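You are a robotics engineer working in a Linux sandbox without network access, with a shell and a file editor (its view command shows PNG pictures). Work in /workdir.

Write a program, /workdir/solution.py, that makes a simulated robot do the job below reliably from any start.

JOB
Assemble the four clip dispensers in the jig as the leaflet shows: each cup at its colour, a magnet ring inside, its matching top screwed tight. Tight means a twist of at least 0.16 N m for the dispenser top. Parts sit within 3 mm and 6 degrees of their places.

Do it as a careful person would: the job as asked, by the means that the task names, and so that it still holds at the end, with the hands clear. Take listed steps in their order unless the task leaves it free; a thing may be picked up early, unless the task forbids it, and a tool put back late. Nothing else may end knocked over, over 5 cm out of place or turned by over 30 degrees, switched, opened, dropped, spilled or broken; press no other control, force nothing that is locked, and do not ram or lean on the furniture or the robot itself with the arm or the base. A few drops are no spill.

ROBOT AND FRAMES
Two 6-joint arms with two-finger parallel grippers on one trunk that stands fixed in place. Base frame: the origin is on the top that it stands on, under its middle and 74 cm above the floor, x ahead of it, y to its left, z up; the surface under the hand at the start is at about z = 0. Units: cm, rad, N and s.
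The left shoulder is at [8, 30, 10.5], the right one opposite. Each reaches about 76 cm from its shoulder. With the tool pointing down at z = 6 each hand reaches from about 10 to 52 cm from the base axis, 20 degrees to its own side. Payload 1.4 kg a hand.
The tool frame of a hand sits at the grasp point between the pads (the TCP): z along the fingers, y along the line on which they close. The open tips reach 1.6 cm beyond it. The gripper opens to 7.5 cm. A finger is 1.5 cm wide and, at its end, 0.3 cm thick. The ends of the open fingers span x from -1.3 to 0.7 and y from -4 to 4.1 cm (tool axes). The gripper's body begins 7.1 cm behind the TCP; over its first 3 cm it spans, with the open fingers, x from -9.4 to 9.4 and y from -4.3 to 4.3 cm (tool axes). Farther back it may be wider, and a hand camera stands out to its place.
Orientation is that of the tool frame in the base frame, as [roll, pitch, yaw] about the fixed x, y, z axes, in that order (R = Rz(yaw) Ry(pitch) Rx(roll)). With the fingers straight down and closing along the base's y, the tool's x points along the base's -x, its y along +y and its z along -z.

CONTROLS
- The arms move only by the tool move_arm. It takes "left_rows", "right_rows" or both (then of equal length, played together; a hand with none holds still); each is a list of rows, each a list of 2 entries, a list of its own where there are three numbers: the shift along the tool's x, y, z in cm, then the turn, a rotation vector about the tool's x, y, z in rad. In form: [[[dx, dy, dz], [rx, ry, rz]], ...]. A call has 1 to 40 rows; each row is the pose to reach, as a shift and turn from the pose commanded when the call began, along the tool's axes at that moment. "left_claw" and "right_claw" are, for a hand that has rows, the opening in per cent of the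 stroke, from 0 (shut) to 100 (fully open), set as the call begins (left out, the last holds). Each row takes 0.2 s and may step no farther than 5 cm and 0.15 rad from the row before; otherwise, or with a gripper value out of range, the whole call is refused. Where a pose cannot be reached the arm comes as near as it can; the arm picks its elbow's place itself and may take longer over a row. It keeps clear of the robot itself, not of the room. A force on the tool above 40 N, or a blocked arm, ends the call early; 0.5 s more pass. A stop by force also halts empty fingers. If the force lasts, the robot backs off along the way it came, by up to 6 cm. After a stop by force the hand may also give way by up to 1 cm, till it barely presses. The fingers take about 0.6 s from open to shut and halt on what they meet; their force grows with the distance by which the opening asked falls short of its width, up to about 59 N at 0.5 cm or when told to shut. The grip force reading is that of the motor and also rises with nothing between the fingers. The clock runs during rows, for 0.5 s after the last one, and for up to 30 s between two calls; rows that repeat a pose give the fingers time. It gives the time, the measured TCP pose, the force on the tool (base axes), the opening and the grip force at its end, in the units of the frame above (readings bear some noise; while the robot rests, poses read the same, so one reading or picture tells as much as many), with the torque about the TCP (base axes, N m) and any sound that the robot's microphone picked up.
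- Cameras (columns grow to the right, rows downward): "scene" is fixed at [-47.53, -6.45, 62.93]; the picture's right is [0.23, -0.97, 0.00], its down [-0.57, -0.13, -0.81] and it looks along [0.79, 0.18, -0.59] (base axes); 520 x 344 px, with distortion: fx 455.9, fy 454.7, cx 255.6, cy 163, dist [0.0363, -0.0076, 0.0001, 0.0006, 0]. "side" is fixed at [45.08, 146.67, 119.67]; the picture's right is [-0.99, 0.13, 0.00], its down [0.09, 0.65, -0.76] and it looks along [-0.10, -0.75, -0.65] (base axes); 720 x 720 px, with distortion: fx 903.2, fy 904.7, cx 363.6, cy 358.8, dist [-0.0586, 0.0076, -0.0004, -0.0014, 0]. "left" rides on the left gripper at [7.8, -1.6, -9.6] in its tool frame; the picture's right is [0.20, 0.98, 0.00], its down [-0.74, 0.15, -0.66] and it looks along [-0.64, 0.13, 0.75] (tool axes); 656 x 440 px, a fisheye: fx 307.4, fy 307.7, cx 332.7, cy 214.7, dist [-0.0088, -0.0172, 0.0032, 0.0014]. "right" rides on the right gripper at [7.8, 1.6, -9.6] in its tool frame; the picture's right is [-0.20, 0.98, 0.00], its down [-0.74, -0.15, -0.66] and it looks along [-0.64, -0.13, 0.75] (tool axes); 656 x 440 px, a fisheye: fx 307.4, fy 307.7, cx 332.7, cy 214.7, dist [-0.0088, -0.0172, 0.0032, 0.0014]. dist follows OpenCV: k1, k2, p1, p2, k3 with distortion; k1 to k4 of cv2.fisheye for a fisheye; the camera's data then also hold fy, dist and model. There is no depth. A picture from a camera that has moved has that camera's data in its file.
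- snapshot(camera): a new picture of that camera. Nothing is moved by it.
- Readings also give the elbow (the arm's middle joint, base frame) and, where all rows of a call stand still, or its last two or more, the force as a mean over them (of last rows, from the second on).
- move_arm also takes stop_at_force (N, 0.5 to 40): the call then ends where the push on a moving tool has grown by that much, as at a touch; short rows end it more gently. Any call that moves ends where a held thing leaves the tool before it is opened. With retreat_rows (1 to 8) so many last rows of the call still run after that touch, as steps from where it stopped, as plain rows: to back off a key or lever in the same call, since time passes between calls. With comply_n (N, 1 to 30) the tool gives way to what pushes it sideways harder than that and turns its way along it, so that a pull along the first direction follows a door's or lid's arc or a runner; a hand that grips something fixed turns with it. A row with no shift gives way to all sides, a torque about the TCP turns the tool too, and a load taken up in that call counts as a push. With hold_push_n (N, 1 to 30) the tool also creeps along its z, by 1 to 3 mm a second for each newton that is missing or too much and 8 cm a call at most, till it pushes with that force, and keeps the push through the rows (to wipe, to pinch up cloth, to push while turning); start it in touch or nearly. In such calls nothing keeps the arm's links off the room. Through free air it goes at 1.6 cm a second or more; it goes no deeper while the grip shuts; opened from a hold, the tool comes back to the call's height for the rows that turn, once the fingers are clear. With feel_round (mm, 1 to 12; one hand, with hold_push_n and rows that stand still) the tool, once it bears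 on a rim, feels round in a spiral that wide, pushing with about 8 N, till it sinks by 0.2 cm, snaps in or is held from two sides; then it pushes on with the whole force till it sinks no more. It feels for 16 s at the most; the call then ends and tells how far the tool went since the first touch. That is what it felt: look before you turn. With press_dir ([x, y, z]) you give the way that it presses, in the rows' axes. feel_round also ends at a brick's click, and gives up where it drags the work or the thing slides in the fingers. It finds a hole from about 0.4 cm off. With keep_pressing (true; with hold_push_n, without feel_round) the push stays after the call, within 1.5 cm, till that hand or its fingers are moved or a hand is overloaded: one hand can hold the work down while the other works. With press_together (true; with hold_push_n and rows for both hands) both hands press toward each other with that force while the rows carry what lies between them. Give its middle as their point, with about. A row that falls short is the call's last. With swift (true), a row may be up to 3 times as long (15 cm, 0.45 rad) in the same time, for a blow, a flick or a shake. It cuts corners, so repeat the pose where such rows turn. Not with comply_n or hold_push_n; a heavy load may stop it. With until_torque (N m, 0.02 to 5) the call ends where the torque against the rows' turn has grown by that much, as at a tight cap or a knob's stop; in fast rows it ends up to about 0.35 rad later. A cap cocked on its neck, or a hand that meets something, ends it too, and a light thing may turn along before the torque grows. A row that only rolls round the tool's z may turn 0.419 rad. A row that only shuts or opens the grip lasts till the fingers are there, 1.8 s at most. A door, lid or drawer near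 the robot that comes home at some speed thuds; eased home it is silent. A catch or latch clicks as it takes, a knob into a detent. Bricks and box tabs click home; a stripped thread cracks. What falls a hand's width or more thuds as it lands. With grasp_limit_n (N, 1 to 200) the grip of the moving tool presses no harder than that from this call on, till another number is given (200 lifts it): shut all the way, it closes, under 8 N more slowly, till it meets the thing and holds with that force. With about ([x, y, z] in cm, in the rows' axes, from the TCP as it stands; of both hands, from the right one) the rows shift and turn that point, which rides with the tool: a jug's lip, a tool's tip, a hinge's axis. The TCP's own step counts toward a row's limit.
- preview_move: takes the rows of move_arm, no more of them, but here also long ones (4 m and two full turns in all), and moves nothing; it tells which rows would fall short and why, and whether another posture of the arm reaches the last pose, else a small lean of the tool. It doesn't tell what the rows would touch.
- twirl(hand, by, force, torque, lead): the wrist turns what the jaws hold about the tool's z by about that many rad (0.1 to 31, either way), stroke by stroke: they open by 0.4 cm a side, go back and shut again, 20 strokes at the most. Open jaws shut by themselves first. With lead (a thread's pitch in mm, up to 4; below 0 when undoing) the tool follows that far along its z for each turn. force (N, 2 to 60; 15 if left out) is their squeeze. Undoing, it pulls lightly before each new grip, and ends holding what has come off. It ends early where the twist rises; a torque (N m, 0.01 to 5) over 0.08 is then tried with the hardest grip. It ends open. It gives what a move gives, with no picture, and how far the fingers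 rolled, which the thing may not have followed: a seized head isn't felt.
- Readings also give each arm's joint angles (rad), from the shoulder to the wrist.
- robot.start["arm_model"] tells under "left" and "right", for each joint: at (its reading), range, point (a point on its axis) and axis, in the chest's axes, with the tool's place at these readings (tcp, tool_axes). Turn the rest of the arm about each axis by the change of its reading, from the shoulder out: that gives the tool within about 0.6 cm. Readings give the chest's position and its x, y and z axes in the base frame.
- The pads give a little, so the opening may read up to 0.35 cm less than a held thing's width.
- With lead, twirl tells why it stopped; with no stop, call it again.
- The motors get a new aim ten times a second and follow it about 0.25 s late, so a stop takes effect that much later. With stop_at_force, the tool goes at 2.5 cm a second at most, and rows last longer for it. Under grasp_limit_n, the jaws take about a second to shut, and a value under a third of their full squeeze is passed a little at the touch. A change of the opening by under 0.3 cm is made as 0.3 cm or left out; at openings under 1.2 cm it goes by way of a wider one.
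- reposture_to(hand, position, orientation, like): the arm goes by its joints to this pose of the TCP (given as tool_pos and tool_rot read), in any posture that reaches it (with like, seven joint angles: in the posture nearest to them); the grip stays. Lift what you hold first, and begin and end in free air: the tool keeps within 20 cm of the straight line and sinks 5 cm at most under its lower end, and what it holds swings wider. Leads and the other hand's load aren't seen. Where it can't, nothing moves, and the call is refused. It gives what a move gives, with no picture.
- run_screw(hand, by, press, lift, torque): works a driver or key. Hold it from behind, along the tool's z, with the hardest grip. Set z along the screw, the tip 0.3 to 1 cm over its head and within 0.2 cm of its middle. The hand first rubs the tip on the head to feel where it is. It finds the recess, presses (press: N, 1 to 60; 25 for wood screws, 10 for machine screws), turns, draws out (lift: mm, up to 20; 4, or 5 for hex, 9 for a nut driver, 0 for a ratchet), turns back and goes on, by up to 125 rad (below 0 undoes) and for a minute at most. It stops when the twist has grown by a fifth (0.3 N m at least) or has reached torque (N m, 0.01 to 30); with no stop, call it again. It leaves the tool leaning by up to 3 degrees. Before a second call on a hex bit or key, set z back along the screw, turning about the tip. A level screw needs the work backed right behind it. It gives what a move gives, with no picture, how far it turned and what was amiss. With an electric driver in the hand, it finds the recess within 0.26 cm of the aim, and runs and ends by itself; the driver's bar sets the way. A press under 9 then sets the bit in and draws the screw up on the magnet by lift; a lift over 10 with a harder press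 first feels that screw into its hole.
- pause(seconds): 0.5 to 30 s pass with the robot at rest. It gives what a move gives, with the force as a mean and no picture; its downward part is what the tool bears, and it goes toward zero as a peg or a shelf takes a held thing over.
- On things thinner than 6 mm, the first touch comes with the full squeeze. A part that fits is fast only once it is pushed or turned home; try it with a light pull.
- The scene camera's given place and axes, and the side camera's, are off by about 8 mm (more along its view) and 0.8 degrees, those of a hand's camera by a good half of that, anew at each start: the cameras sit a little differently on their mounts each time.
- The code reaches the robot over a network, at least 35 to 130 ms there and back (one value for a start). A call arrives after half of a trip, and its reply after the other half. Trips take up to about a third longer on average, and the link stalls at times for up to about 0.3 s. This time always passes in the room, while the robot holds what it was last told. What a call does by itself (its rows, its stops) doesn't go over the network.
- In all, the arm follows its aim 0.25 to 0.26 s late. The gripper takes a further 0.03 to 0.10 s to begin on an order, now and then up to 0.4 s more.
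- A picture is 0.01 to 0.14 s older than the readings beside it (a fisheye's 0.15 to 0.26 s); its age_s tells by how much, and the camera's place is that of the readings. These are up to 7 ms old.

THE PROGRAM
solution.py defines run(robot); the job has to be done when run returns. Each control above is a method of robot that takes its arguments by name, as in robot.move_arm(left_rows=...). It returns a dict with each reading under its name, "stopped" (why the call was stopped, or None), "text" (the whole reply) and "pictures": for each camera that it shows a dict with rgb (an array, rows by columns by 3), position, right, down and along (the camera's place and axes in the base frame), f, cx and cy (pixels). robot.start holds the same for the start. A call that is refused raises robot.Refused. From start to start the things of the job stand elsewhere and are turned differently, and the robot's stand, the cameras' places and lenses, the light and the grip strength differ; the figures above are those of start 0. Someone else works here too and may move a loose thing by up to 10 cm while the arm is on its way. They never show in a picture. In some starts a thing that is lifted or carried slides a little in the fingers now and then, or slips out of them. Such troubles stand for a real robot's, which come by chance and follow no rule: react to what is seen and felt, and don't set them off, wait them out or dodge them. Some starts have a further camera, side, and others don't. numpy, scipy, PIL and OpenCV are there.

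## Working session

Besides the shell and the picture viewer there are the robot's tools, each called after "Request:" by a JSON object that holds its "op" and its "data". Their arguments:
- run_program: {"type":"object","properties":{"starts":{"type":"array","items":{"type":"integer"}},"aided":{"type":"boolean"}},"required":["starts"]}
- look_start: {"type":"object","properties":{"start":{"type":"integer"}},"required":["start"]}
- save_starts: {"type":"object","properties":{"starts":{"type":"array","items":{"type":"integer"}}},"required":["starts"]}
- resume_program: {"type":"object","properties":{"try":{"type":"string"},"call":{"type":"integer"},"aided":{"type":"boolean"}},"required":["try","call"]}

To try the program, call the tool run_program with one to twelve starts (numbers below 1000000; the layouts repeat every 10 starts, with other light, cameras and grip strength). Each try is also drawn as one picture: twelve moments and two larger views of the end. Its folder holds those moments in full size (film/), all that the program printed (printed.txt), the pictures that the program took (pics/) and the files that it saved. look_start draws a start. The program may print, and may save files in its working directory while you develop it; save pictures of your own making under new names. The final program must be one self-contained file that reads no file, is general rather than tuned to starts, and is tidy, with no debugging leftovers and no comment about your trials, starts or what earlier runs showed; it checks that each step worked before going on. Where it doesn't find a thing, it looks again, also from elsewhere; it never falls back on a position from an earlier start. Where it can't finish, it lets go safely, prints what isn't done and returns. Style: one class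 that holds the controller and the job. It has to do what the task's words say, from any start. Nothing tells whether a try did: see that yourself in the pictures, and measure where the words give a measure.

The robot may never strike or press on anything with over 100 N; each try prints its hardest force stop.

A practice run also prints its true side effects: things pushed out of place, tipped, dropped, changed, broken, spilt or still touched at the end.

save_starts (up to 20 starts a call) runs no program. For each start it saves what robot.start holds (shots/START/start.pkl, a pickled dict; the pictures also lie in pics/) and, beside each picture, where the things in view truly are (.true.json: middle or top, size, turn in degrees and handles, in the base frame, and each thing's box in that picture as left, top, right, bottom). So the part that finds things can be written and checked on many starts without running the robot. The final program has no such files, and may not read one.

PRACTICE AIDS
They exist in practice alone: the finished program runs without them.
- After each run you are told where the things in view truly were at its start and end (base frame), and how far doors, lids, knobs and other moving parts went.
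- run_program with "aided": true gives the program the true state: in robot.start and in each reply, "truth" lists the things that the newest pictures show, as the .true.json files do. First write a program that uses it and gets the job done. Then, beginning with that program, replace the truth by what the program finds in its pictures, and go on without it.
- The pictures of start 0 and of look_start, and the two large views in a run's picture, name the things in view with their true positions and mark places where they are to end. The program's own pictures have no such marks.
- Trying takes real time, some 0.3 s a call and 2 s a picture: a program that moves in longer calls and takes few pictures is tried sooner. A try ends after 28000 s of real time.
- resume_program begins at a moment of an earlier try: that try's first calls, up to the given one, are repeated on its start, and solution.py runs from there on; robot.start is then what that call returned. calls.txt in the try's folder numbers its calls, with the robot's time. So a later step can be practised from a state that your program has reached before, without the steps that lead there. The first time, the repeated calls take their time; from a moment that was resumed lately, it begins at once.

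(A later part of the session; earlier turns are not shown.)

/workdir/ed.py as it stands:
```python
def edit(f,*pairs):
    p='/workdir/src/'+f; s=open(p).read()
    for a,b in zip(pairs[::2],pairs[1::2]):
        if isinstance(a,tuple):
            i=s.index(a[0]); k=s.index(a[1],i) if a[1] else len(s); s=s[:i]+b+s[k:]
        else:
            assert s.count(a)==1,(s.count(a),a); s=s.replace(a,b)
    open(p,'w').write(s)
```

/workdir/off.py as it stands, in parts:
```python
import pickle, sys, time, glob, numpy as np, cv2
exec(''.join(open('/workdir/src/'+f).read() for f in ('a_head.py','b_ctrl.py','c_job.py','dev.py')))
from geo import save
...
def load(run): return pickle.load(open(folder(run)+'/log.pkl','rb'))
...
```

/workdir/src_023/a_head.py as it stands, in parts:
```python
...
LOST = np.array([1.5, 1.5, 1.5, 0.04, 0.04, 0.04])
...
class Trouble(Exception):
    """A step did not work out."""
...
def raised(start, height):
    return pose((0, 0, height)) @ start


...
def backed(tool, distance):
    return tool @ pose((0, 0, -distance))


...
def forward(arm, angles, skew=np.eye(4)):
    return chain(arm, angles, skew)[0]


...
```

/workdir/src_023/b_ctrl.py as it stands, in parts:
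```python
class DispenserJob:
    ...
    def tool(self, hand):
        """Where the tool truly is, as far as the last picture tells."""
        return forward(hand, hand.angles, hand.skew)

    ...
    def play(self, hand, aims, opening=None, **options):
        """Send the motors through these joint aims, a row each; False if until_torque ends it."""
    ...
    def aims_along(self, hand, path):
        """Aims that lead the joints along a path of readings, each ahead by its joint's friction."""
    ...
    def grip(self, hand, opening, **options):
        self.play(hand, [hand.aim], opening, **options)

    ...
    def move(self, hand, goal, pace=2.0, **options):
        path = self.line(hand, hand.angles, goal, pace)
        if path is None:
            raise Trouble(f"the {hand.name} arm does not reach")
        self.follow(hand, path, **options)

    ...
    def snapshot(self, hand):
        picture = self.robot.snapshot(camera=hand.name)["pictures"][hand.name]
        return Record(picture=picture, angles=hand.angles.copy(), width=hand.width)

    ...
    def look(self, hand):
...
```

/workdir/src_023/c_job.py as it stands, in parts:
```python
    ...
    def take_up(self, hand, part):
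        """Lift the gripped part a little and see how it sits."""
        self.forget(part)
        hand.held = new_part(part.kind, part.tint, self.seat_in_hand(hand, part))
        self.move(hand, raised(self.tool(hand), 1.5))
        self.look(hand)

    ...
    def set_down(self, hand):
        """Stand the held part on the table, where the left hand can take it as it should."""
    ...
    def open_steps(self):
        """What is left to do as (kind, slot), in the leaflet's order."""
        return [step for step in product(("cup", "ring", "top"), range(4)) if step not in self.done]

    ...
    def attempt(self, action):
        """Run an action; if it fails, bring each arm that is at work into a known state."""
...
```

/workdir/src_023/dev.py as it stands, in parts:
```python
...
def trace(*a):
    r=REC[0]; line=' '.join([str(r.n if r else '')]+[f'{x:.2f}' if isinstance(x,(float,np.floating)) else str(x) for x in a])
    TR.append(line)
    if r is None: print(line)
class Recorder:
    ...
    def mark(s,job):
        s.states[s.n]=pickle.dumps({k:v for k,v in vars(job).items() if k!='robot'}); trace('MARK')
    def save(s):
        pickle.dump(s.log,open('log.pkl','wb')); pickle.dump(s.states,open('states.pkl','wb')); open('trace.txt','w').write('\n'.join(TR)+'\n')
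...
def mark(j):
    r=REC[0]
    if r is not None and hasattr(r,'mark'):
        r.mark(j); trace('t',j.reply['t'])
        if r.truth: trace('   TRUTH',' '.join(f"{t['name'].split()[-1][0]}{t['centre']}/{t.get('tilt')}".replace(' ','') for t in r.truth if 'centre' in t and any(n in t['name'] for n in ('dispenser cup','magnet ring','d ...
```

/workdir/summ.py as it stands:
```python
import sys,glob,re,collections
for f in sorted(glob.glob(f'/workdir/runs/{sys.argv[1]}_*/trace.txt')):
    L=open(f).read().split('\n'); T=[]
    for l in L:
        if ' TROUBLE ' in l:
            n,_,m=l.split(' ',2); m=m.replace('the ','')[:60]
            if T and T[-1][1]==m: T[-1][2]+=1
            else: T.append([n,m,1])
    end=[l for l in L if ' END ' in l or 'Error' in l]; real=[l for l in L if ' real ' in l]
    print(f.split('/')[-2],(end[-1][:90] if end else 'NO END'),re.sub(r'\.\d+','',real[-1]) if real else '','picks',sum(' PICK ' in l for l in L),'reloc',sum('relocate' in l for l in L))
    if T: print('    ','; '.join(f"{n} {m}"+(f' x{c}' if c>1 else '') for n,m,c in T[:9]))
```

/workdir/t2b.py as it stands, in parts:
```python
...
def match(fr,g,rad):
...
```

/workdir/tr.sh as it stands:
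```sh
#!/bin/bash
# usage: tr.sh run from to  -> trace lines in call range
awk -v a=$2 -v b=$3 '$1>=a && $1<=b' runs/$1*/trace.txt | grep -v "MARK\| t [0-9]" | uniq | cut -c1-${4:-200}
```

```bash
cd /workdir && cat > /tmp/e1.py <<'EOF'
from ed import edit
edit('c_job.py',
'''        self.move(hand, raised(self.tool(hand), 1.5))
        self.look(hand)''','''        self.move(hand, backed(self.tool(hand), 1.6))
        self.look(hand)''')
EOF
PYTHONPATH=. python3 /tmp/e1.py
cat > src/drop.py <<'EOF'
class Dropper(DispenserJob):
    armed=False; LAST=14; SCREW=False
    def bring_over(self, hand, seat, height, twists):
        key=len(self.done)
        self.armed = key not in self.dropped
        self.dropped.add(key); self.target=seat
        try: return super().bring_over(hand, seat, height, twists)
        finally: self.armed=False
    def follow(self, hand, path, relax=True, **options):
        if not (self.armed and hand.held): return super().follow(hand, path, relax, **options)
        pl=np.array([(forward(hand,a,hand.skew)@hand.held.pose)[:3,3] for a in path])
        if norm(pl[-1,:2]-self.target[:2,3])>1.5: return super().follow(hand, path, relax, **options)
        self.armed=False
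        s=np.r_[0,np.cumsum(norm(np.diff(pl,axis=0),axis=1))]
        at=self.rng.uniform(max(0,s[-1]-self.LAST) if self.late else 2,s[-1]); k=int(np.searchsorted(s,at))
        self.play(hand,self.aims_along(hand,path[:max(k,1)]))
        p=self.tool(hand)@hand.held.pose
        trace('DROP',hand.held.kind,hand.held.tint,p[:3,3],'jig',(inv(self.jig.pose)@p)[:3,3],'left',s[-1]-at,'of',s[-1])
        self.grip(hand,hand.width+0.7); self.grip(hand,0)
        self.robot.snapshot(camera='scene')
        raise Trouble('test drop')
    def screw(self, hand, slot, seat):
        if self.SCREW: return super().screw(hand, slot, seat)
        self.play(hand,[hand.angles]*2); self.grip(hand,6.4); self.move(hand,backed(self.tool(hand),4)); self.done.add(('top',slot))
    def search(self, kind, tints):
        try: return super().search(kind, tints)
        except Trouble: self.patience=min(self.patience,1); raise
    def work(self):
        self.patience=12
        while self.open_steps():
            mark(self); count=len(self.done); self.attempt(self.advance)
            self.patience=12 if len(self.done)>count else self.patience-1
            if self.patience<=0:
                kind,slot=self.open_steps()[0]; trace('LOST',kind,slot); self.patience=12
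                for h in (self.left,self.right):
                    if h.held: self.attempt(lambda: self.set_down(h))
                self.done|={(k,slot) for k in ('cup','ring','top')[('cup','ring','top').index(kind):]}
def run(robot):
    rec=Recorder(robot); t0=time.time(); j=Dropper(rec); j.dropped=set()
    seed=int(robot.start['pictures']['left']['rgb'][::7,::7].sum()); j.rng=np.random.default_rng(seed); j.late=seed%2
    try:
        j.run()
    except Exception:
        trace(traceback.format_exc()[-700:]); print(traceback.format_exc()[-300:])
    finally:
        trace('real',time.time()-t0,'cpu',time.process_time(),'sim',j.reply['t']); rec.save()
EOF
./mk drop
```

```text
(no output)
```

Request:
{"op": "run_program", "data": {"starts": [110,111,112,113,114,115,117,119], "aided": true}}

```text
start 110: the program ran to its end; ended at 845 s after 462 calls; force stops 0; side effects: none; picture: runs/024_start110/film.png
truly, at the start (base frame, cm): dispenser cup middle [54.8, 43.9, 2.9], turned -146.0 degrees; magnet ring middle [33.9, 27.8, 0.5], turned -45.0 degrees; dispenser cup middle [57.8, 16.5, 2.9], turned -124.0 degrees; magnet ring middle [36.9, 21.8, 0.5], turned -67.0 degrees; dispenser cup middle [54.1, 28.0, 2.9], turned -101.0 degrees; magnet ring middle [32.5, 17.2, 0.5], turned -36.0 degrees; dispenser cup middle [51.4, 37.3, 2.9], turned -143.0 degrees; magnet ring middle [26.3, 11.0, 0.5], turned -23.0 degrees; dispenser top middle [9.4, -17.6, 1.0], turned -80.0 degrees; dispenser top middle [15.2, 11.4, 1.0], turned -75.0 degrees; dispenser top middle [13.4, -2.5, 1.0], turned -46.0 degrees; dispenser top middle [19.4, -7.2, 1.0], turned -23.0 degrees; leaflet middle [56.6, -8.8, 13.3], turned -136.0 degrees; postal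 box lid flap middle [55.8, 58.6, 0.2], turned to 0.0 degrees (shut 90.0, open 0.0); postal box left lid wing middle [69.4, 56.9, 0.2], turned to 0.0 degrees (shut 90.0, open 0.0); postal box lid middle [61.9, 64.7, 0.2], turned to 0.0 degrees (shut 90.0, open 0.0)
truly, at the end (base frame, cm): dispenser cup middle [46.3, 19.5, 3.8], turned 135.0 degrees; magnet ring middle [33.9, 28.0, 0.5], turned -47.0 degrees; dispenser cup middle [39.9, 13.1, 3.8], turned 135.0 degrees; magnet ring middle [27.3, 0.3, 6.8], turned -106.0 degrees; dispenser cup middle [56.0, 6.2, 3.3], turned -131.0 degrees; magnet ring middle [39.9, 13.1, 6.8], turned -57.0 degrees; dispenser cup middle [27.2, 0.3, 3.8], turned 135.0 degrees; magnet ring middle [46.3, 19.4, 6.8], turned -23.0 degrees; dispenser top middle [46.3, 19.5, 7.2], turned 27.0 degrees; dispenser top middle [39.9, 13.1, 7.2], turned -13.0 degrees; dispenser top middle [13.4, -2.5, 1.0], turned -46.0 degrees; dispenser top middle [27.2, 0.3, 7.2], turned 65.0 degrees; postal box lid flap middle [55.8, 58.6, 0.2], turned to 0.0 degrees (shut 90.0, open 0.0); leaflet middle [56.7, -8.9, 13.3], turned -136.0 degrees; green lead middle [-17.1, -33.6, 0.2]
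truly, parts that move: postal box lid flap turns from 90 (shut) to 0 (open) degrees: 0 at the start, 0 to 0 on the way, 0 at the end; postal box left lid wing turns from 90 (shut) to 0 (open) degrees: 0 at the start, 0 to 0 on the way, 0 at the end; postal box lid turns from 90 (shut) to 0 (open) degrees: 0 at the start, 0 to 0 on the way, 0 at the end; postal box right lid wing turns from 90 (shut) to 0 (open) degrees: 0 at the start, 0 to 0 on the way, 0 at the end; postal box left back ear turns from 90 (shut) to 0 (open) degrees: 0 at the start, 0 to 0 on the way, 0 at the end
All four dispensers are assembled.

start 111: the program ran to its end; ended at 1027 s after 590 calls; force stops 0; side effects: none; picture: runs/024_start111/film.png
truly, at the start (base frame, cm): dispenser cup middle [45.2, 40.4, 2.9], turned -113.0 degrees; magnet ring middle [25.8, 29.9, 0.5], turned -57.0 degrees; dispenser cup middle [54.6, 15.8, 2.9], turned -147.0 degrees; magnet ring middle [31.5, 21.4, 0.5], turned -76.0 degrees; dispenser cup middle [64.3, 37.3, 2.9], turned -154.0 degrees; magnet ring middle [28.5, 16.1, 0.5], turned -60.0 degrees; dispenser cup middle [51.7, 28.4, 2.9], turned -124.0 degrees; magnet ring middle [19.4, 3.0, 0.5], turned -23.0 degrees; dispenser top middle [25.3, -17.3, 1.0], turned -12.0 degrees; dispenser top middle [12.4, 0.4, 1.0], turned -32.0 degrees; dispenser top middle [18.8, -5.9, 1.0], turned -69.0 degrees; dispenser top middle [8.1, -9.8, 1.0], turned -39.0 degrees; postal box lid flap middle [55.8, 58.6, 0.2], turned to 0.0 degrees (shut 90.0, open 0.0); leaflet middle [58.0, -4.2, 13.3], turned -139.0 degrees; postal box left lid wing middle [69.4, 56.9, 0.2], turned to 0.0 degrees (shut 90.0, open 0.0); postal box lid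 middle [61.9, 64.7, 0.2], turned to 0.0 degrees (shut 90.0, open 0.0)
truly, at the end (base frame, cm): dispenser cup middle [46.3, 19.4, 3.8], turned -136.0 degrees; magnet ring middle [46.2, 19.5, 6.8], turned -102.0 degrees; dispenser cup middle [39.9, 13.1, 3.8], turned -135.0 degrees; magnet ring middle [28.6, 10.7, 1.0], turned -145.0 degrees; dispenser cup middle [33.6, 6.8, 3.8], turned 135.0 degrees; magnet ring middle [33.6, 6.8, 6.8], turned -78.0 degrees; dispenser cup middle [27.2, 0.4, 3.8], turned -135.0 degrees; magnet ring middle [39.9, 13.0, 6.8], turned -13.0 degrees; dispenser top middle [16.5, -9.9, 2.0], turned -19.0 degrees; dispenser top middle [39.9, 13.1, 7.2], turned 36.0 degrees; dispenser top middle [13.6, -12.5, 1.0], turned -101.0 degrees; dispenser top middle [7.8, -9.8, 1.0], turned -39.0 degrees; postal box lid flap middle [55.8, 58.6, 0.2], turned to 0.0 degrees (shut 90.0, open 0.0)
truly, parts that move: postal box lid flap turns from 90 (shut) to 0 (open) degrees: 0 at the start, 0 to 0 on the way, 0 at the end; postal box left lid wing turns from 90 (shut) to 0 (open) degrees: 0 at the start, 0 to 0 on the way, 0 at the end; postal box lid turns from 90 (shut) to 0 (open) degrees: 0 at the start, 0 to 0 on the way, 0 at the end; postal box right lid wing turns from 90 (shut) to 0 (open) degrees: 0 at the start, 0 to 0 on the way, 0 at the end; postal box left back ear turns from 90 (shut) to 0 (open) degrees: 0 at the start, 0 to 0 on the way, 0 at the end
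All four dispensers are assembled.

start 112: the program ran to its end; ended at 1112 s after 567 calls; force stops 0; side effects: none; picture: runs/024_start112/film.png
truly, at the start (base frame, cm): dispenser cup middle [54.5, 43.5, 2.9], turned -119.0 degrees; magnet ring middle [41.6, 29.3, 0.5], turned -16.0 degrees; dispenser cup middle [54.3, 27.9, 2.9], turned -153.0 degrees; magnet ring middle [33.7, 20.4, 0.5], turned -46.0 degrees; dispenser cup middle [64.4, 27.0, 2.9], turned -149.0 degrees; magnet ring middle [26.2, 16.5, 0.5], turned -32.0 degrees; dispenser cup middle [34.4, 32.7, 2.9], turned -138.0 degrees; magnet ring middle [18.9, 6.9, 0.5], turned -69.0 degrees; dispenser top middle [24.9, -21.7, 1.0], turned -33.0 degrees; dispenser top middle [9.9, 8.8, 1.0], turned -72.0 degrees; dispenser top middle [18.3, -14.1, 1.0], turned -64.0 degrees; dispenser top middle [14.6, -2.7, 1.0], turned -42.0 degrees; leaflet middle [52.7, -0.2, 13.3], turned -128.0 degrees; postal box lid flap middle [55.8, 58.6, 0.2], turned to 0.0 degrees (shut 90.0, open 0.0); postal box left lid wing middle [69.4, 56.9, 0.2], turned to 0.0 degrees (shut 90.0, open 0.0); postal box lid middle [61.9, 64.7, 0.2], turned to 0.0 degrees (shut 90.0, open 0.0)
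truly, at the end (base frame, cm): dispenser cup middle [46.3, 19.5, 3.8], turned 136.0 degrees; magnet ring middle [13.8, 34.9, 0.5], turned -64.0 degrees; dispenser cup middle [40.0, 13.1, 3.8], turned 135.0 degrees; magnet ring middle [40.0, 13.2, 6.8], turned -105.0 degrees; dispenser cup middle [33.6, 6.7, 3.8], turned -135.0 degrees; magnet ring middle [46.3, 19.5, 6.8], turned -41.0 degrees; dispenser cup middle [16.4, 12.5, 2.3], turned 27.0 degrees; magnet ring middle [-5.2, 6.2, 1.6], turned 24.0 degrees; dispenser top middle [46.3, 19.5, 7.2], turned 104.0 degrees; dispenser top middle [28.0, 15.9, 1.0], turned 99.0 degrees; dispenser top middle [18.3, -14.1, 1.0], turned -64.0 degrees; dispenser top middle [14.6, -2.7, 1.0], turned -42.0 degrees; postal box lid flap middle [55.8, 58.6, 0.2], turned to 0.0 degrees (shut 90.0, open 0.0); leaflet middle [52.7, -0.2, 13.3], turned -128.0 degrees; green lead middle [-17.1, -33.6, 0.2]
truly, parts that move: postal box lid flap turns from 90 (shut) to 0 (open) degrees: 0 at the start, 0 to 0 on the way, 0 at the end; postal box left lid wing turns from 90 (shut) to 0 (open) degrees: 0 at the start, 0 to 0 on the way, 0 at the end; postal box lid turns from 90 (shut) to 0 (open) degrees: 0 at the start, 0 to 0 on the way, 0 at the end; postal box right lid wing turns from 90 (shut) to 0 (open) degrees: 0 at the start, 0 to 0 on the way, 0 at the end
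All four dispensers are assembled.

start 113: the program ran to its end; ended at 884 s after 441 calls; force stops 0; side effects: none; picture: runs/024_start113/film.png
truly, at the start (base frame, cm): dispenser cup middle [57.1, 43.9, 2.9], turned -147.0 degrees; magnet ring middle [23.4, 24.2, 0.5], turned -9.0 degrees; dispenser cup middle [55.1, 29.5, 2.9], turned -155.0 degrees; magnet ring middle [32.1, 20.1, 0.5], turned -46.0 degrees; dispenser cup middle [70.8, 22.8, 2.9], turned -121.0 degrees; magnet ring middle [35.5, 24.3, 0.5], turned -55.0 degrees; dispenser cup middle [37.9, 40.1, 2.9], turned -98.0 degrees; magnet ring middle [17.9, 2.3, 0.5], turned -52.0 degrees; dispenser top middle [26.5, -18.8, 1.0], turned -8.0 degrees; dispenser top middle [6.6, 9.3, 1.0], turned -64.0 degrees; dispenser top middle [17.0, -12.4, 1.0], turned -70.0 degrees; dispenser top middle [9.7, -17.1, 1.0], turned -54.0 degrees; leaflet middle [53.7, -2.9, 13.3], turned -154.0 degrees; postal box lid flap middle [55.8, 58.6, 0.2], turned to 0.0 degrees (shut 90.0, open 0.0); postal box left lid wing middle [69.4, 56.9, 0.2], turned to 0.0 degrees (shut 90.0, open 0.0); postal box lid middle [61.9, 64.7, 0.2], turned to 0.0 degrees (shut 90.0, open 0.0)
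truly, at the end (base frame, cm): dispenser cup middle [56.3, 21.9, 2.3], turned 63.0 degrees; magnet ring middle [28.0, 12.2, 0.5], turned 18.0 degrees; dispenser cup middle [40.0, 13.0, 3.8], turned 135.0 degrees; magnet ring middle [27.5, 18.3, 0.5], turned -80.0 degrees; dispenser cup middle [33.6, 6.8, 3.8], turned -135.0 degrees; magnet ring middle [40.0, 13.1, 6.8], turned -90.0 degrees; dispenser cup middle [17.3, 10.4, 2.3], turned -134.0 degrees; magnet ring middle [33.6, 6.8, 6.8], turned -48.0 degrees; dispenser top middle [26.5, -18.8, 1.0], turned -8.0 degrees; dispenser top middle [40.0, 13.0, 7.2], turned -30.0 degrees; dispenser top middle [33.6, 6.8, 7.2], turned 17.0 degrees; dispenser top middle [9.7, -17.1, 1.0], turned -54.0 degrees; postal box lid flap middle [55.8, 58.6, 0.2], turned to 0.0 degrees (shut 90.0, open 0.0); green lead middle [-17.1, -33.6, 0.2]; leaflet middle [53.7, -2.9, 13.3], turned -154.0 degrees
truly, parts that move: postal box lid flap turns from 90 (shut) to 0 (open) degrees: 0 at the start, 0 to 0 on the way, 0 at the end; postal box left lid wing turns from 90 (shut) to 0 (open) degrees: 0 at the start, 0 to 0 on the way, 0 at the end; postal box lid turns from 90 (shut) to 0 (open) degrees: 0 at the start, 0 to 0 on the way, 0 at the end; postal box right lid wing turns from 90 (shut) to 0 (open) degrees: 0 at the start, 0 to 0 on the way, 0 at the end; postal box left back ear turns from 90 (shut) to 0 (open) degrees: 0 at the start, 0 to 0 on the way, 0 at the end
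All four dispensers are assembled.

start 114: the program ran to its end; ended at 1124 s after 645 calls; force stops 0; side effects: none; picture: runs/024_start114/film.png
truly, at the start (base frame, cm): dispenser cup middle [46.1, 43.6, 2.9], turned -113.0 degrees; magnet ring middle [42.2, 30.4, 0.5], turned -35.0 degrees; dispenser cup middle [58.7, 19.9, 2.9], turned -152.0 degrees; magnet ring middle [35.9, 26.2, 0.5], turned -16.0 degrees; dispenser cup middle [53.9, 27.7, 2.9], turned -130.0 degrees; magnet ring middle [30.2, 18.5, 0.5], turned -31.0 degrees; dispenser cup middle [48.9, 33.8, 2.9], turned -117.0 degrees; magnet ring middle [23.7, 10.2, 0.5], turned -13.0 degrees; dispenser top middle [16.8, -21.4, 1.0], turned -32.0 degrees; dispenser top middle [10.5, 1.9, 1.0], turned -56.0 degrees; dispenser top middle [33.0, -10.8, 1.0], turned -53.0 degrees; dispenser top middle [17.1, -2.5, 1.0], turned -77.0 degrees; leaflet middle [63.8, 1.6, 13.3], turned -137.0 degrees; postal box lid flap middle [55.8, 58.6, 0.2], turned to 0.0 degrees (shut 90.0, open 0.0); postal box left lid wing middle [69.4, 56.9, 0.2], turned to 0.0 degrees (shut 90.0, open 0.0); postal box lid middle [61.9, 64.7, 0.2], turned to 0.0 degrees (shut 90.0, open 0.0)
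truly, at the end (base frame, cm): dispenser cup middle [46.3, 19.5, 3.8], turned -135.0 degrees; magnet ring middle [33.6, 6.8, 6.8], turned -40.0 degrees; dispenser cup middle [40.0, 13.1, 3.8], turned 134.0 degrees; magnet ring middle [27.3, 0.4, 6.8], turned -56.0 degrees; dispenser cup middle [33.6, 6.8, 3.8], turned -134.0 degrees; magnet ring middle [39.8, 13.0, 7.0], turned -64.0 degrees; dispenser cup middle [27.2, 0.4, 3.8], turned -135.0 degrees; magnet ring middle [46.2, 19.5, 6.8], turned -10.0 degrees; dispenser top middle [55.7, 10.8, 1.0], turned 46.0 degrees; dispenser top middle [10.5, 1.9, 1.0], turned -56.0 degrees; dispenser top middle [33.6, 6.8, 7.2], turned 28.0 degrees; dispenser top middle [20.9, 7.4, 2.4], turned -60.0 degrees; postal box lid flap middle [55.8, 58.6, 0.2], turned to 0.0 degrees (shut 90.0, open 0.0); green lead middle [-17.1, -33.6, 0.2]
truly, parts that move: postal box lid flap turns from 90 (shut) to 0 (open) degrees: 0 at the start, 0 to 0 on the way, 0 at the end; postal box left lid wing turns from 90 (shut) to 0 (open) degrees: 0 at the start, 0 to 0 on the way, 0 at the end; postal box lid turns from 90 (shut) to 0 (open) degrees: 0 at the start, 0 to 0 on the way, 0 at the end; postal box right lid wing turns from 90 (shut) to 0 (open) degrees: 0 at the start, 0 to 0 on the way, 0 at the end
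All four dispensers are assembled.

start 115: the program ran to its end; ended at 793 s after 401 calls; force stops 0; side effects: none; picture: runs/024_start115/film.png
truly, at the start (base frame, cm): dispenser cup middle [56.4, 41.5, 2.9], turned -175.0 degrees; magnet ring middle [42.7, 30.2, 0.5], turned -19.0 degrees; dispenser cup middle [61.6, 25.2, 2.9], turned -133.0 degrees; magnet ring middle [28.8, 20.3, 0.5], turned -70.0 degrees; dispenser cup middle [53.2, 26.8, 2.9], turned -155.0 degrees; magnet ring middle [34.9, 24.5, 0.5], turned -66.0 degrees; dispenser cup middle [49.2, 33.2, 2.9], turned -133.0 degrees; magnet ring middle [26.5, 11.0, 0.5], turned -16.0 degrees; dispenser top middle [27.7, -18.3, 1.0], turned -40.0 degrees; dispenser top middle [12.4, 8.4, 1.0], turned -56.0 degrees; dispenser top middle [22.1, -7.6, 1.0], turned -20.0 degrees; dispenser top middle [10.4, -6.3, 1.0], turned -58.0 degrees; leaflet middle [53.1, -3.4, 13.3], turned -131.0 degrees; postal box lid flap middle [55.8, 58.6, 0.2], turned to 0.0 degrees (shut 90.0, open 0.0); postal box left lid wing middle [69.4, 56.9, 0.2], turned to 0.0 degrees (shut 90.0, open 0.0); postal box lid middle [61.9, 64.7, 0.2], turned to 0.0 degrees (shut 90.0, open 0.0)
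truly, at the end (base frame, cm): 
truly, parts that move: postal box lid flap turns from 90 (shut) to 0 (open) degrees: 0 at the start, 0 to 0 on the way, 0 at the end; postal box left lid wing turns from 90 (shut) to 0 (open) degrees: 0 at the start, 0 to 0 on the way, 0 at the end; postal box lid turns from 90 (shut) to 0 (open) degrees: 0 at the start, 0 to 0 on the way, 0 at the end; postal box right lid wing turns from 90 (shut) to 0 (open) degrees: 0 at the start, 0 to 0 on the way, 0 at the end; postal box left back ear turns from 90 (shut) to 0 (open) degrees: 0 at the start, 0 to 0 on the way, 0 at the end
All four dispensers are assembled.

start 117: the program ran to its end; ended at 991 s after 577 calls; force stops 0; side effects: none; picture: runs/024_start117/film.png
truly, at the start (base frame, cm): dispenser cup middle [41.1, 41.1, 2.9], turned 179.0 degrees; magnet ring middle [34.4, 26.5, 0.5], turned -51.0 degrees; dispenser cup middle [54.1, 27.1, 2.9], turned -164.0 degrees; magnet ring middle [34.9, 19.6, 0.5], turned -54.0 degrees; dispenser cup middle [65.4, 34.3, 2.9], turned -99.0 degrees; magnet ring middle [26.9, 15.3, 0.5], turned -23.0 degrees; dispenser cup middle [45.5, 32.7, 2.9], turned -166.0 degrees; magnet ring middle [17.7, 19.3, 0.5], turned -64.0 degrees; dispenser top middle [15.8, -17.8, 1.0], turned -21.0 degrees; dispenser top middle [13.3, 2.8, 1.0], turned -16.0 degrees; dispenser top middle [30.2, -8.8, 1.0], turned -62.0 degrees; dispenser top middle [9.1, -10.3, 1.0], turned -41.0 degrees; leaflet middle [55.9, -5.7, 13.3], turned -140.0 degrees; postal box lid flap middle [55.8, 58.6, 0.2], turned to 0.0 degrees (shut 90.0, open 0.0); postal box lid middle [61.9, 64.7, 0.2], turned to 0.0 degrees (shut 90.0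, open 0.0)
truly, at the end (base frame, cm): dispenser cup middle [46.4, 19.4, 3.8], turned 45.0 degrees; magnet ring middle [40.1, 13.0, 6.8], turned -45.0 degrees; dispenser cup middle [40.0, 13.1, 3.8], turned 135.0 degrees; magnet ring middle [33.6, 6.8, 6.8], turned -116.0 degrees; dispenser cup middle [33.6, 6.8, 3.8], turned -135.0 degrees; magnet ring middle [46.4, 19.4, 6.8], turned 30.0 degrees; dispenser cup middle [27.2, 0.4, 3.8], turned 135.0 degrees; magnet ring middle [12.9, 33.5, 0.5], turned 104.0 degrees; dispenser top middle [46.4, 19.4, 7.2], turned 31.0 degrees; dispenser top middle [40.0, 13.1, 7.2], turned 51.0 degrees; dispenser top middle [29.6, 3.4, 3.3], turned -46.0 degrees; dispenser top middle [9.1, -10.3, 1.0], turned -41.0 degrees; postal box lid flap middle [55.8, 58.6, 0.2], turned to 0.0 degrees (shut 90.0, open 0.0); green lead middle [-17.1, -33.6, 0.2]; leaflet middle [55.9, -5.7, 13.3], turned -140.0 degrees
truly, parts that move: postal box lid flap turns from 90 (shut) to 0 (open) degrees: 0 at the start, 0 to 0 on the way, 0 at the end; postal box lid turns from 90 (shut) to 0 (open) degrees: 0 at the start, 0 to 0 on the way, 0 at the end; postal box right lid wing turns from 90 (shut) to 0 (open) degrees: 0 at the start, 0 to 0 on the way, 0 at the end; postal box left lid wing turns from 90 (shut) to 0 (open) degrees: 0 at the start, 0 to 0 on the way, 0 at the end; postal box left back ear turns from 90 (shut) to 0 (open) degrees: 0 at the start, 0 to 0 on the way, 0 at the end
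All four dispensers are assembled.

start 119: the program ran to its end; ended at 966 s after 536 calls; force stops 0; side effects: none; picture: runs/024_start119/film.png
truly, at the start (base frame, cm): dispenser cup middle [42.6, 40.8, 2.9], turned 178.0 degrees; magnet ring middle [41.4, 24.5, 0.5], turned -24.0 degrees; dispenser cup middle [56.3, 24.0, 2.9], turned -120.0 degrees; magnet ring middle [24.5, 21.6, 0.5], turned -34.0 degrees; dispenser cup middle [62.8, 36.4, 2.9], turned -150.0 degrees; magnet ring middle [24.0, 13.7, 0.5], turned -68.0 degrees; dispenser cup middle [49.2, 32.0, 2.9], turned -144.0 degrees; magnet ring middle [19.4, 6.6, 0.5], turned -66.0 degrees; dispenser top middle [17.8, -22.4, 1.0], turned -25.0 degrees; dispenser top middle [13.9, 15.5, 1.0], turned -38.0 degrees; dispenser top middle [22.0, -8.5, 1.0], turned -52.0 degrees; dispenser top middle [10.6, -6.3, 1.0], turned -47.0 degrees; leaflet middle [52.7, -0.5, 13.3], turned -136.0 degrees; postal box lid flap middle [55.8, 58.6, 0.2], turned to 0.0 degrees (shut 90.0, open 0.0); postal box left lid wing middle [69.4, 56.9, 0.2], turned to 0.0 degrees (shut 90.0, open 0.0); postal box lid middle [61.9, 64.7, 0.2], turned to 0.0 degrees (shut 90.0, open 0.0)
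truly, at the end (base frame, cm): dispenser cup middle [46.3, 19.4, 3.8], turned 135.0 degrees; magnet ring middle [41.4, 24.5, 0.5], turned -24.0 degrees; dispenser cup middle [34.1, 38.0, 2.3], turned -171.0 degrees; magnet ring middle [46.4, 19.4, 6.8], turned -50.0 degrees; dispenser cup middle [33.6, 6.7, 3.8], turned 135.0 degrees; magnet ring middle [27.3, 0.4, 6.8], turned -66.0 degrees; dispenser cup middle [27.2, 0.4, 3.8], turned 135.0 degrees; magnet ring middle [33.6, 6.8, 6.8], turned -50.0 degrees; dispenser top middle [46.3, 19.4, 7.2], turned 132.0 degrees; dispenser top middle [13.9, 15.5, 1.0], turned -38.0 degrees; dispenser top middle [33.6, 6.7, 7.2], turned 35.0 degrees; dispenser top middle [27.2, 0.4, 7.2], turned -85.0 degrees; postal box lid flap middle [55.8, 58.6, 0.2], turned to 0.0 degrees (shut 90.0, open 0.0); leaflet middle [52.7, -0.5, 13.3], turned -136.0 degrees; green lead middle [-17.1, -33.6, 0.2]
truly, parts that move: postal box lid flap turns from 90 (shut) to 0 (open) degrees: 0 at the start, 0 to 0 on the way, 0 at the end; postal box left lid wing turns from 90 (shut) to 0 (open) degrees: 0 at the start, 0 to 0 on the way, 0 at the end; postal box lid turns from 90 (shut) to 0 (open) degrees: 0 at the start, 0 to 0 on the way, 0 at the end; postal box right lid wing turns from 90 (shut) to 0 (open) degrees: 0 at the start, 0 to 0 on the way, 0 at the end; postal box left back ear turns from 90 (shut) to 0 (open) degrees: 0 at the start, 0 to 0 on the way, 0 at the end
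All four dispensers are assembled.
```

```bash
cd /workdir; cat > drops.py <<'EOF'
import sys,glob,re,pickle,numpy as np
c,s=np.cos(np.pi/4),np.sin(np.pi/4)
def jig(p): d=np.array(p[:2])-(36.77,9.89); return np.array([c*d[0]+s*d[1],-s*d[0]+c*d[1]])
NAME={'cup':'dispenser cup','ring':'magnet ring','top':'dispenser top'}
def events(run):
  for f in sorted(glob.glob(f'/workdir/runs/{run}_*/trace.txt')):
    T=open(f).read().split('\n'); L=pickle.load(open(f.replace('trace.txt','log.pkl'),'rb'))
    D=[(i,l) for i,l in enumerate(T) if ' DROP ' in l]
    for k,(i,l) in enumerate(D):
        m=re.match(r'(\d+) DROP (\w+) (\w+) \[(.*?)\] jig \[(.*?)\] left (\S+) of (\S+)',l)
        n=int(m[1]); kind=m[2]; p=np.array(m[4].split(),float); pj=np.array(m[5].split(),float)
        j=D[k+1][0] if k+1<len(D) else len(T)
        end=int(T[j-1].split()[0]) if T[j-1][:1].isdigit() else len(L)
        lost=any(' LOST ' in x for x in T[i:j]); tro=sum(' TROUBLE ' in x for x in T[i:j])-1
        before=[]
        for name,kw,d in L[:n+1]:
            before+=[t['centre'] for t in d.get('truth',[]) if NAME[kind] in t['name']]
        before=np.array(before); land=None
        for q,(name,kw,d) in enumerate(L[n+3:min(end,n+40)]):
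            if name!='snapshot': continue
            new=[t for t in d.get('truth',[]) if NAME[kind] in t['name'] and np.linalg.norm(before-t['centre'],axis=1).min()>0.25]
            if new: land=min(new,key=lambda t:np.linalg.norm(np.array(t['centre'][:2])-p[:2])); break
        yield dict(dir=f.split('/')[-2],n=n,end=end,kind=kind,tint=m[3],pj=pj,land=land,lost=lost,tro=tro,left=float(m[6]),of=float(m[7]),L=L)
if __name__=='__main__':
  E=list(events(sys.argv[1]))
  for kind in NAME:
    for e in sorted([e for e in E if e['kind']==kind],key=lambda e:e['pj'][1]):
        t=e['land']
        print(e['dir'][-3:],e['n'],kind,'at %.0f,%.1f,%.1f'%tuple(e['pj']),'->', 'none' if t is None else '%.0f,%.1f z%.1f t%d'%(*jig(t['centre']),t['centre'][2],t['tilt']),'LOST' if e['lost'] else '',e['tro'] or '')
EOF
python3 drops.py 024; python3 summ.py 024 | grep -v "^ "
```

```text
110 29 cup at 9,-3.4,4.8 -> 11,-16.2 z3.3 t137  
115 29 cup at 18,-1.4,4.5 -> 23,0.8 z2.9 t180  
119 29 cup at 12,2.3,4.0 -> 13,2.2 z5.0 t0  
113 97 cup at 17,2.7,4.9 -> 17,2.4 z5.0 t7 LOST 2
113 29 cup at -13,5.0,4.0 -> -14,13.9 z2.3 t92  
112 29 cup at -13,6.3,4.0 -> -13,16.2 z2.3 t92  
115 83 cup at 9,7.3,3.9 -> 12,13.7 z2.8 t92 LOST 2
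117 246 cup at 2,7.6,4.0 -> 1,9.6 z2.9 t0  
114 186 cup at -5,8.3,4.0 -> -5,7.9 z2.9 t0  
112 85 cup at 23,8.3,5.0 -> 23,8.2 z2.9 t0  
111 66 cup at 8,8.7,4.0 -> 9,7.9 z2.9 t0  
112 139 cup at 0,9.7,3.5 -> 1,8.7 z2.9 t0 LOST 1
111 29 cup at 16,10.1,5.0 -> 16,10.1 z2.9 t0  
110 83 cup at 7,10.8,3.8 -> 6,12.4 z2.9 t0  
114 130 cup at 4,11.7,3.4 -> 4,11.5 z3.9 t3  
119 126 cup at 20,13.1,3.0 -> 27,8.7 z2.3 t92 LOST 2
117 29 cup at 18,13.9,2.8 -> 18,13.9 z2.9 t0  
117 165 cup at 9,14.1,3.5 -> 8,15.1 z3.7 t15  
110 143 cup at 9,14.3,3.3 -> 9,14.2 z3.9 t1 LOST 1
117 81 cup at 9,14.8,3.7 -> 9,16.4 z3.6 t18  2
111 117 cup at 17,15.7,2.8 -> 17,15.5 z2.9 t0  
114 29 cup at 11,16.9,4.8 -> 11,17.0 z2.9 t0  
119 70 cup at 14,17.2,2.8 -> 14,17.0 z2.9 t0  
111 175 cup at 13,18.7,3.0 -> 13,18.4 z3.0 t0  
114 66 cup at 19,22.7,2.7 -> 19,22.8 z2.9 t0  2
114 254 ring at 4,0.7,8.9 -> 4,0.6 z7.1 t14 LOST 9
113 250 ring at 4,1.5,8.9 -> 3,9.3 z1.2 t31  1
113 334 ring at -5,2.0,8.8 -> -5,8.5 z1.1 t26  
112 328 ring at -5,2.0,8.8 -> 1,33.9 z0.5 t180 LOST 9
117 323 ring at 4,2.7,8.9 -> -0,33.6 z0.5 t180  
112 290 ring at 3,3.2,8.9 -> -28,25.3 z1.6 t90  
111 303 ring at -5,6.5,8.8 -> -5,6.3 z1.0 t159 LOST 7
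115 231 ring at 2,7.1,9.0 -> none  
111 248 ring at 2,7.2,8.9 -> 2,7.1 z0.5 t0  
111 211 ring at 9,7.6,8.9 -> 9,7.7 z0.5 t0  
115 290 ring at -8,8.6,7.9 -> none  
110 303 ring at -9,8.7,8.2 -> -9,8.8 z0.5 t0  
119 273 ring at -5,9.2,8.8 -> -5,9.3 z0.5 t0  
119 307 ring at -9,9.2,6.5 -> -9,9.3 z0.5 t0  
114 367 ring at 1,9.8,7.0 -> 0,9.9 z0.5 t0  
117 284 ring at 7,10.1,8.9 -> 8,10.0 z0.5 t0  
110 269 ring at 1,10.3,5.3 -> 1,10.4 z0.5 t0  
117 361 ring at 3,10.4,5.0 -> 3,10.5 z0.5 t0 LOST 11
114 401 ring at 3,10.9,3.4 -> -14,0.2 z9.3 t1  
114 220 ring at 3,10.9,5.0 -> 3,10.9 z0.5 t0  
110 233 ring at 7,11.0,8.8 -> 7,11.1 z0.5 t0  
119 235 ring at 1,12.0,2.9 -> 2,12.0 z0.5 t0  
112 226 ring at 6,12.1,8.8 -> 6,12.0 z0.5 t0  2
117 478 top at -6,-7.8,10.7 -> -5,-8.4 z1.0 t0  
114 523 top at 7,-3.0,10.6 -> 14,-12.7 z1.0 t180 LOST 7
110 435 top at -25,-1.3,10.8 -> -25,-0.8 z1.0 t0  
117 522 top at -5,-0.4,10.9 -> -10,0.5 z3.3 t110 LOST 1
111 464 top at -17,1.0,10.8 -> -32,0.6 z1.0 t180 LOST 4
112 378 top at -1,1.2,10.9 -> -2,10.5 z1.0 t180 LOST 8
114 438 top at -13,2.1,9.3 -> -11,18.0 z1.0 t180  1
115 372 top at 3,2.7,9.4 -> none  
111 425 top at -20,8.2,10.7 -> -20,9.8 z1.0 t0  
110 340 top at -7,8.6,6.2 -> -7,8.3 z1.0 t0  
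113 374 top at -8,8.7,8.4 -> -10,7.9 z1.0 t0  
114 590 top at -12,8.8,8.6 -> -13,9.5 z2.4 t90 LOST 1
113 414 top at -10,8.9,10.8 -> -9,9.2 z1.0 t0  
115 328 top at -1,9.6,8.7 -> none  
110 377 top at -14,9.8,8.1 -> -15,10.2 z1.0 t0  
117 437 top at -18,10.1,4.1 -> -19,8.7 z1.0 t0  
119 420 top at 5,11.6,9.2 -> 4,9.6 z1.0 t0  1
119 509 top at -17,11.7,10.8 -> -19,11.7 z1.0 t0  
119 344 top at -25,12.9,7.0 -> -25,13.6 z1.0 t0  1
024_start110 462 END [] 462 real 1127 cpu 57 sim 845 picks 21 reloc 3
024_start111 570 END [] 570 real 1342 cpu 79 sim 1027 picks 31 reloc 1
024_start112 567 END [] 567 real 1349 cpu 104 sim 1112 picks 26 reloc 7
024_start113 441 END [] 441 real 1128 cpu 71 sim 883 picks 17 reloc 5
024_start114 645 END [] 645 real 1496 cpu 93 sim 1124 picks 27 reloc 6
024_start115 401 END [] 401 real 1044 cpu 86 sim 792 picks 15 reloc 19
024_start117 577 END [] 577 real 1317 cpu 86 sim 990 picks 24 reloc 2
024_start119 536 END [] 536 real 1258 cpu 65 sim 966 picks 24 reloc 3
```

```bash
cd /workdir && python3 summ.py 024 | grep -v "^024" | sed 's/[0-9]* test drop\( x[0-9]*\)\?;\?//g' | cut -c1-420; grep -H LOST runs/024*/trace.txt | sed 's/runs.024_start//; s/.trace.txt//' | tr '\n' ' '; echo; ./tr.sh 024_start115 100 135 150 | grep -v TRUTH | head -50
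```

```text
      219 a cup is nowhere to be seen; 
      367 ring is no longer where it was x3; 400 right arm was stopped: stopped in row 11 (right hand): arm w; 402 ring is no longer where it was; 413 right arm was stopped: out of reach x2;  472 right arm was stopped: out of reach; 493 top is no longer where it was; 530 a top is nowhere to be seen x2
      210 a cup is nowhere to be seen;  238 ring is not between fingers; 254 ring has slid in fingers;  340 no ring can be reached x9;  415 left arm was stopped: stopped in row 9 (left hand): held thi
      185 a cup is nowhere to be seen x2;  315 left arm was stopped: stopped in row 1 (left hand): held thi; 
      74 something is in way of cup; 81 cup is not between fingers;  273 ring has slid in fingers x9;  446 something is in way of top;  537 no top can be reached x7
      170 a cup is nowhere to be seen x2; 
      95 cup is no longer where it was; 111 cup has slid in fingers;  393 no ring can be reached x11;  573 a top is nowhere to be seen
      134 cup is no longer where it was; 218 a cup is nowhere to be seen;  371 top rests on cup's rim;  470 left arm was stopped: out of reach; 
110:222 LOST cup 2 111:414 LOST ring 3 111:533 LOST top 0 111:569 LOST top 2 112:213 LOST cup 3 112:367 LOST ring 2 112:566 LOST top 1 113:188 LOST cup 0 113:235 LOST cup 3 114:349 LOST ring 1 114:558 LOST top 0 114:644 LOST top 3 115:173 LOST cup 0 115:220 LOST cup 2 117:426 LOST ring 3 117:576 LOST top 2 119:221 LOST cup 1 
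100   load 65 0.90 [ 0.12 -0.04 -0.11 -0.77  2.46  0.18] 1
100   look 38/0.95 rb52/0.98 [ 0.04 -0.13  0.15 -0.36  0.05 -0.13]
100      held [1.52 0.07 3.35] 
101  down [-0.08 -0.1   0.12  0.06  0.1  -0.2 ]
104   look 53/0.95 rb51/0.98 cb78/0.93 [ 0.05  0.12 -0.07 -0.33  0.14  0.16]
104 PICK left cup blue [45.56 38.08] yaw 11.75 tilt 6.88 room 3.06 cost 0.00
104 travel left [44.68 37.9   8.64] 30 short -0.09 zmax 8.50
106   look 65/1.00 rb52/0.93 cb80/0.93 [ 0.13  0.04 -0.02  0.14 -0.08 -0.22]
108   look 49/1.00 cb85/0.99 rb52/0.95 [-0.02  0.03 -0.05 -0.04  0.19  0.06]
108  line_up 0 miss [-0.02  0.01  0.    0.07 -0.29  0.46] h 0.77 rest tilt 0.34 [0.   1.15 0.   0.04 0.16 0.44]
110   look 48/1.00 cb85/0.99 rb53/0.96 [-0.02 -0.   -0.02 -0.    0.06  0.  ]
110  at grasp [-0.01  0.01 -0.02  0.07 -0.29  0.22]
111  closed 4.34 30.00
113   load 74 0.99 [ 0.04  0.04 -0.05  0.05 -0.19 -0.54] 1
113   look 55/1.00 rb52/0.95 [-0.08 -0.13  0.08  0.4  -0.4   0.02]
113      held [0.14 0.05 3.7 ] 
113 OVER cup blue 0.00
113 travel left [39.96 13.29  7.69] 38 short -0.06 zmax 7.54
116   load 71 0.95 [ 0.05 -0.01 -0.06 -0.04  0.2  -0.08] 1
116   look 158/0.92 rb39/0.87 cy36/0.84 [-0.16  0.06 -0.05  0.16 -0.13 -0.36]
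116      held [0.15 0.04 3.7 ] 
116  line_up 0 miss [ 0.31 -0.11 -0.03 -1.7  -2.78  0.32] h 2.07 rest tilt 2.52 [ 0.    3.28  0.   -0.78  0.23  0.3 ]
118   load 72 0.96 [ 0.04 -0.02 -0.06  0.13 -0.02  0.13] 1
118   look 146/0.91 rb26/0.72 cy24/0.80 [ 0.01  0.02 -0.05  0.08  0.05 -0.01]
118      held [0.15 0.03 3.7 ] 
118  line_up 1 miss [ 0.08  0.07 -0.   -0.12 -0.35  0.44] h 0.76 rest tilt 0.44 [ 0.    1.21  0.   -0.1   0.44  0.39]
120   load 70 0.93 [ 0.04  0.01 -0.06 -0.21 -0.01 -0.22] 1
120   look 146/0.91 rb25/0.74 cy23/0.77 [-0.03 -0.05 -0.01 -0.24  0.06 -0.05]
120      held [0.15 0.05 3.7 ] 
120  line_up 2 miss [ 0.08  0.08 -0.   -0.18 -0.2  -0.01] h 0.76 rest tilt 0.45 [ 0.    1.21  0.   -0.09  0.35 -0.05]
122   load 73 0.97 [ 0.04 -0.03 -0.07  0.24 -0.02  0.01] 1
122   look 144/0.91 rb29/0.74 cy20/0.74 [-0.   -0.01 -0.01  0.02 -0.01  0.09]
122      held [0.15 0.03 3.71] 
122  line_up 3 miss [ 0.03 -0.04 -0.01 -0.45 -0.12 -0.27] h 0.75 rest tilt 0.32 [ 0.    1.2   0.   -0.09 -0.14 -0.26]
124   load 47 0.96 [ 0.02  0.   -0.03 -0.03  0.16  0.  ] 1
124   look 137/0.89 rb16/0.50 [ 0.06  0.09  0.02  0.12 -0.03  0.17]
124      held [0.16 0.03 3.71] 
124  load at [40.09 13.24  1.  ] 1.64 [0.9, 0.0, 1.5]
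127   look 175/0.95 rb52/0.98 cy49/0.83 cb56/0.93 [ 0.05 -0.1   0.03 -0.05 -0.18 -0.08]
127  placed True 56/0.93 [-0.02  0.04  0.   -0.   -0.   -0.  ]
127 travel left [39.68 36.88 13.  ] 18 short -0.20 zmax 12.96
129   look 83/0.78 rb54/0.96 [ 0.13  0.02  0.01 -0.2  -0.24  0.07]
129 travel left [40.97 41.94 13.  ] 16 short -8.86 zmax 13.15
131 relocate 111 0.68 [ 0.25 -0.13 -0.29 -0.31  0.22 -0.39] [56, 58, 58, 59, 91, 130, 130, 130]
131   look 114/0.70 rb19/1.00 [ 0.04 -0.01  0.02 -0.28  0.39 -0.21]
131 travel left [42.85 32.73 13.  ] 28 short -8.51 zmax 12.97
133   look 17/1.00 rb49/0.88 [-0.02  0.2  -0.08  0.55 -0.42  0.46]
133 travel left [42. 33. 16.] 15 short -8.59 zmax 15.90
135   look 65/0.81 rb55/1.00 cb23/0.92 [-0.17 -0.03  0.1  -0.34  0.36 -0.02]
135 travel left [44. 42. 14.] 8 short -10.62 zmax 15.93
```

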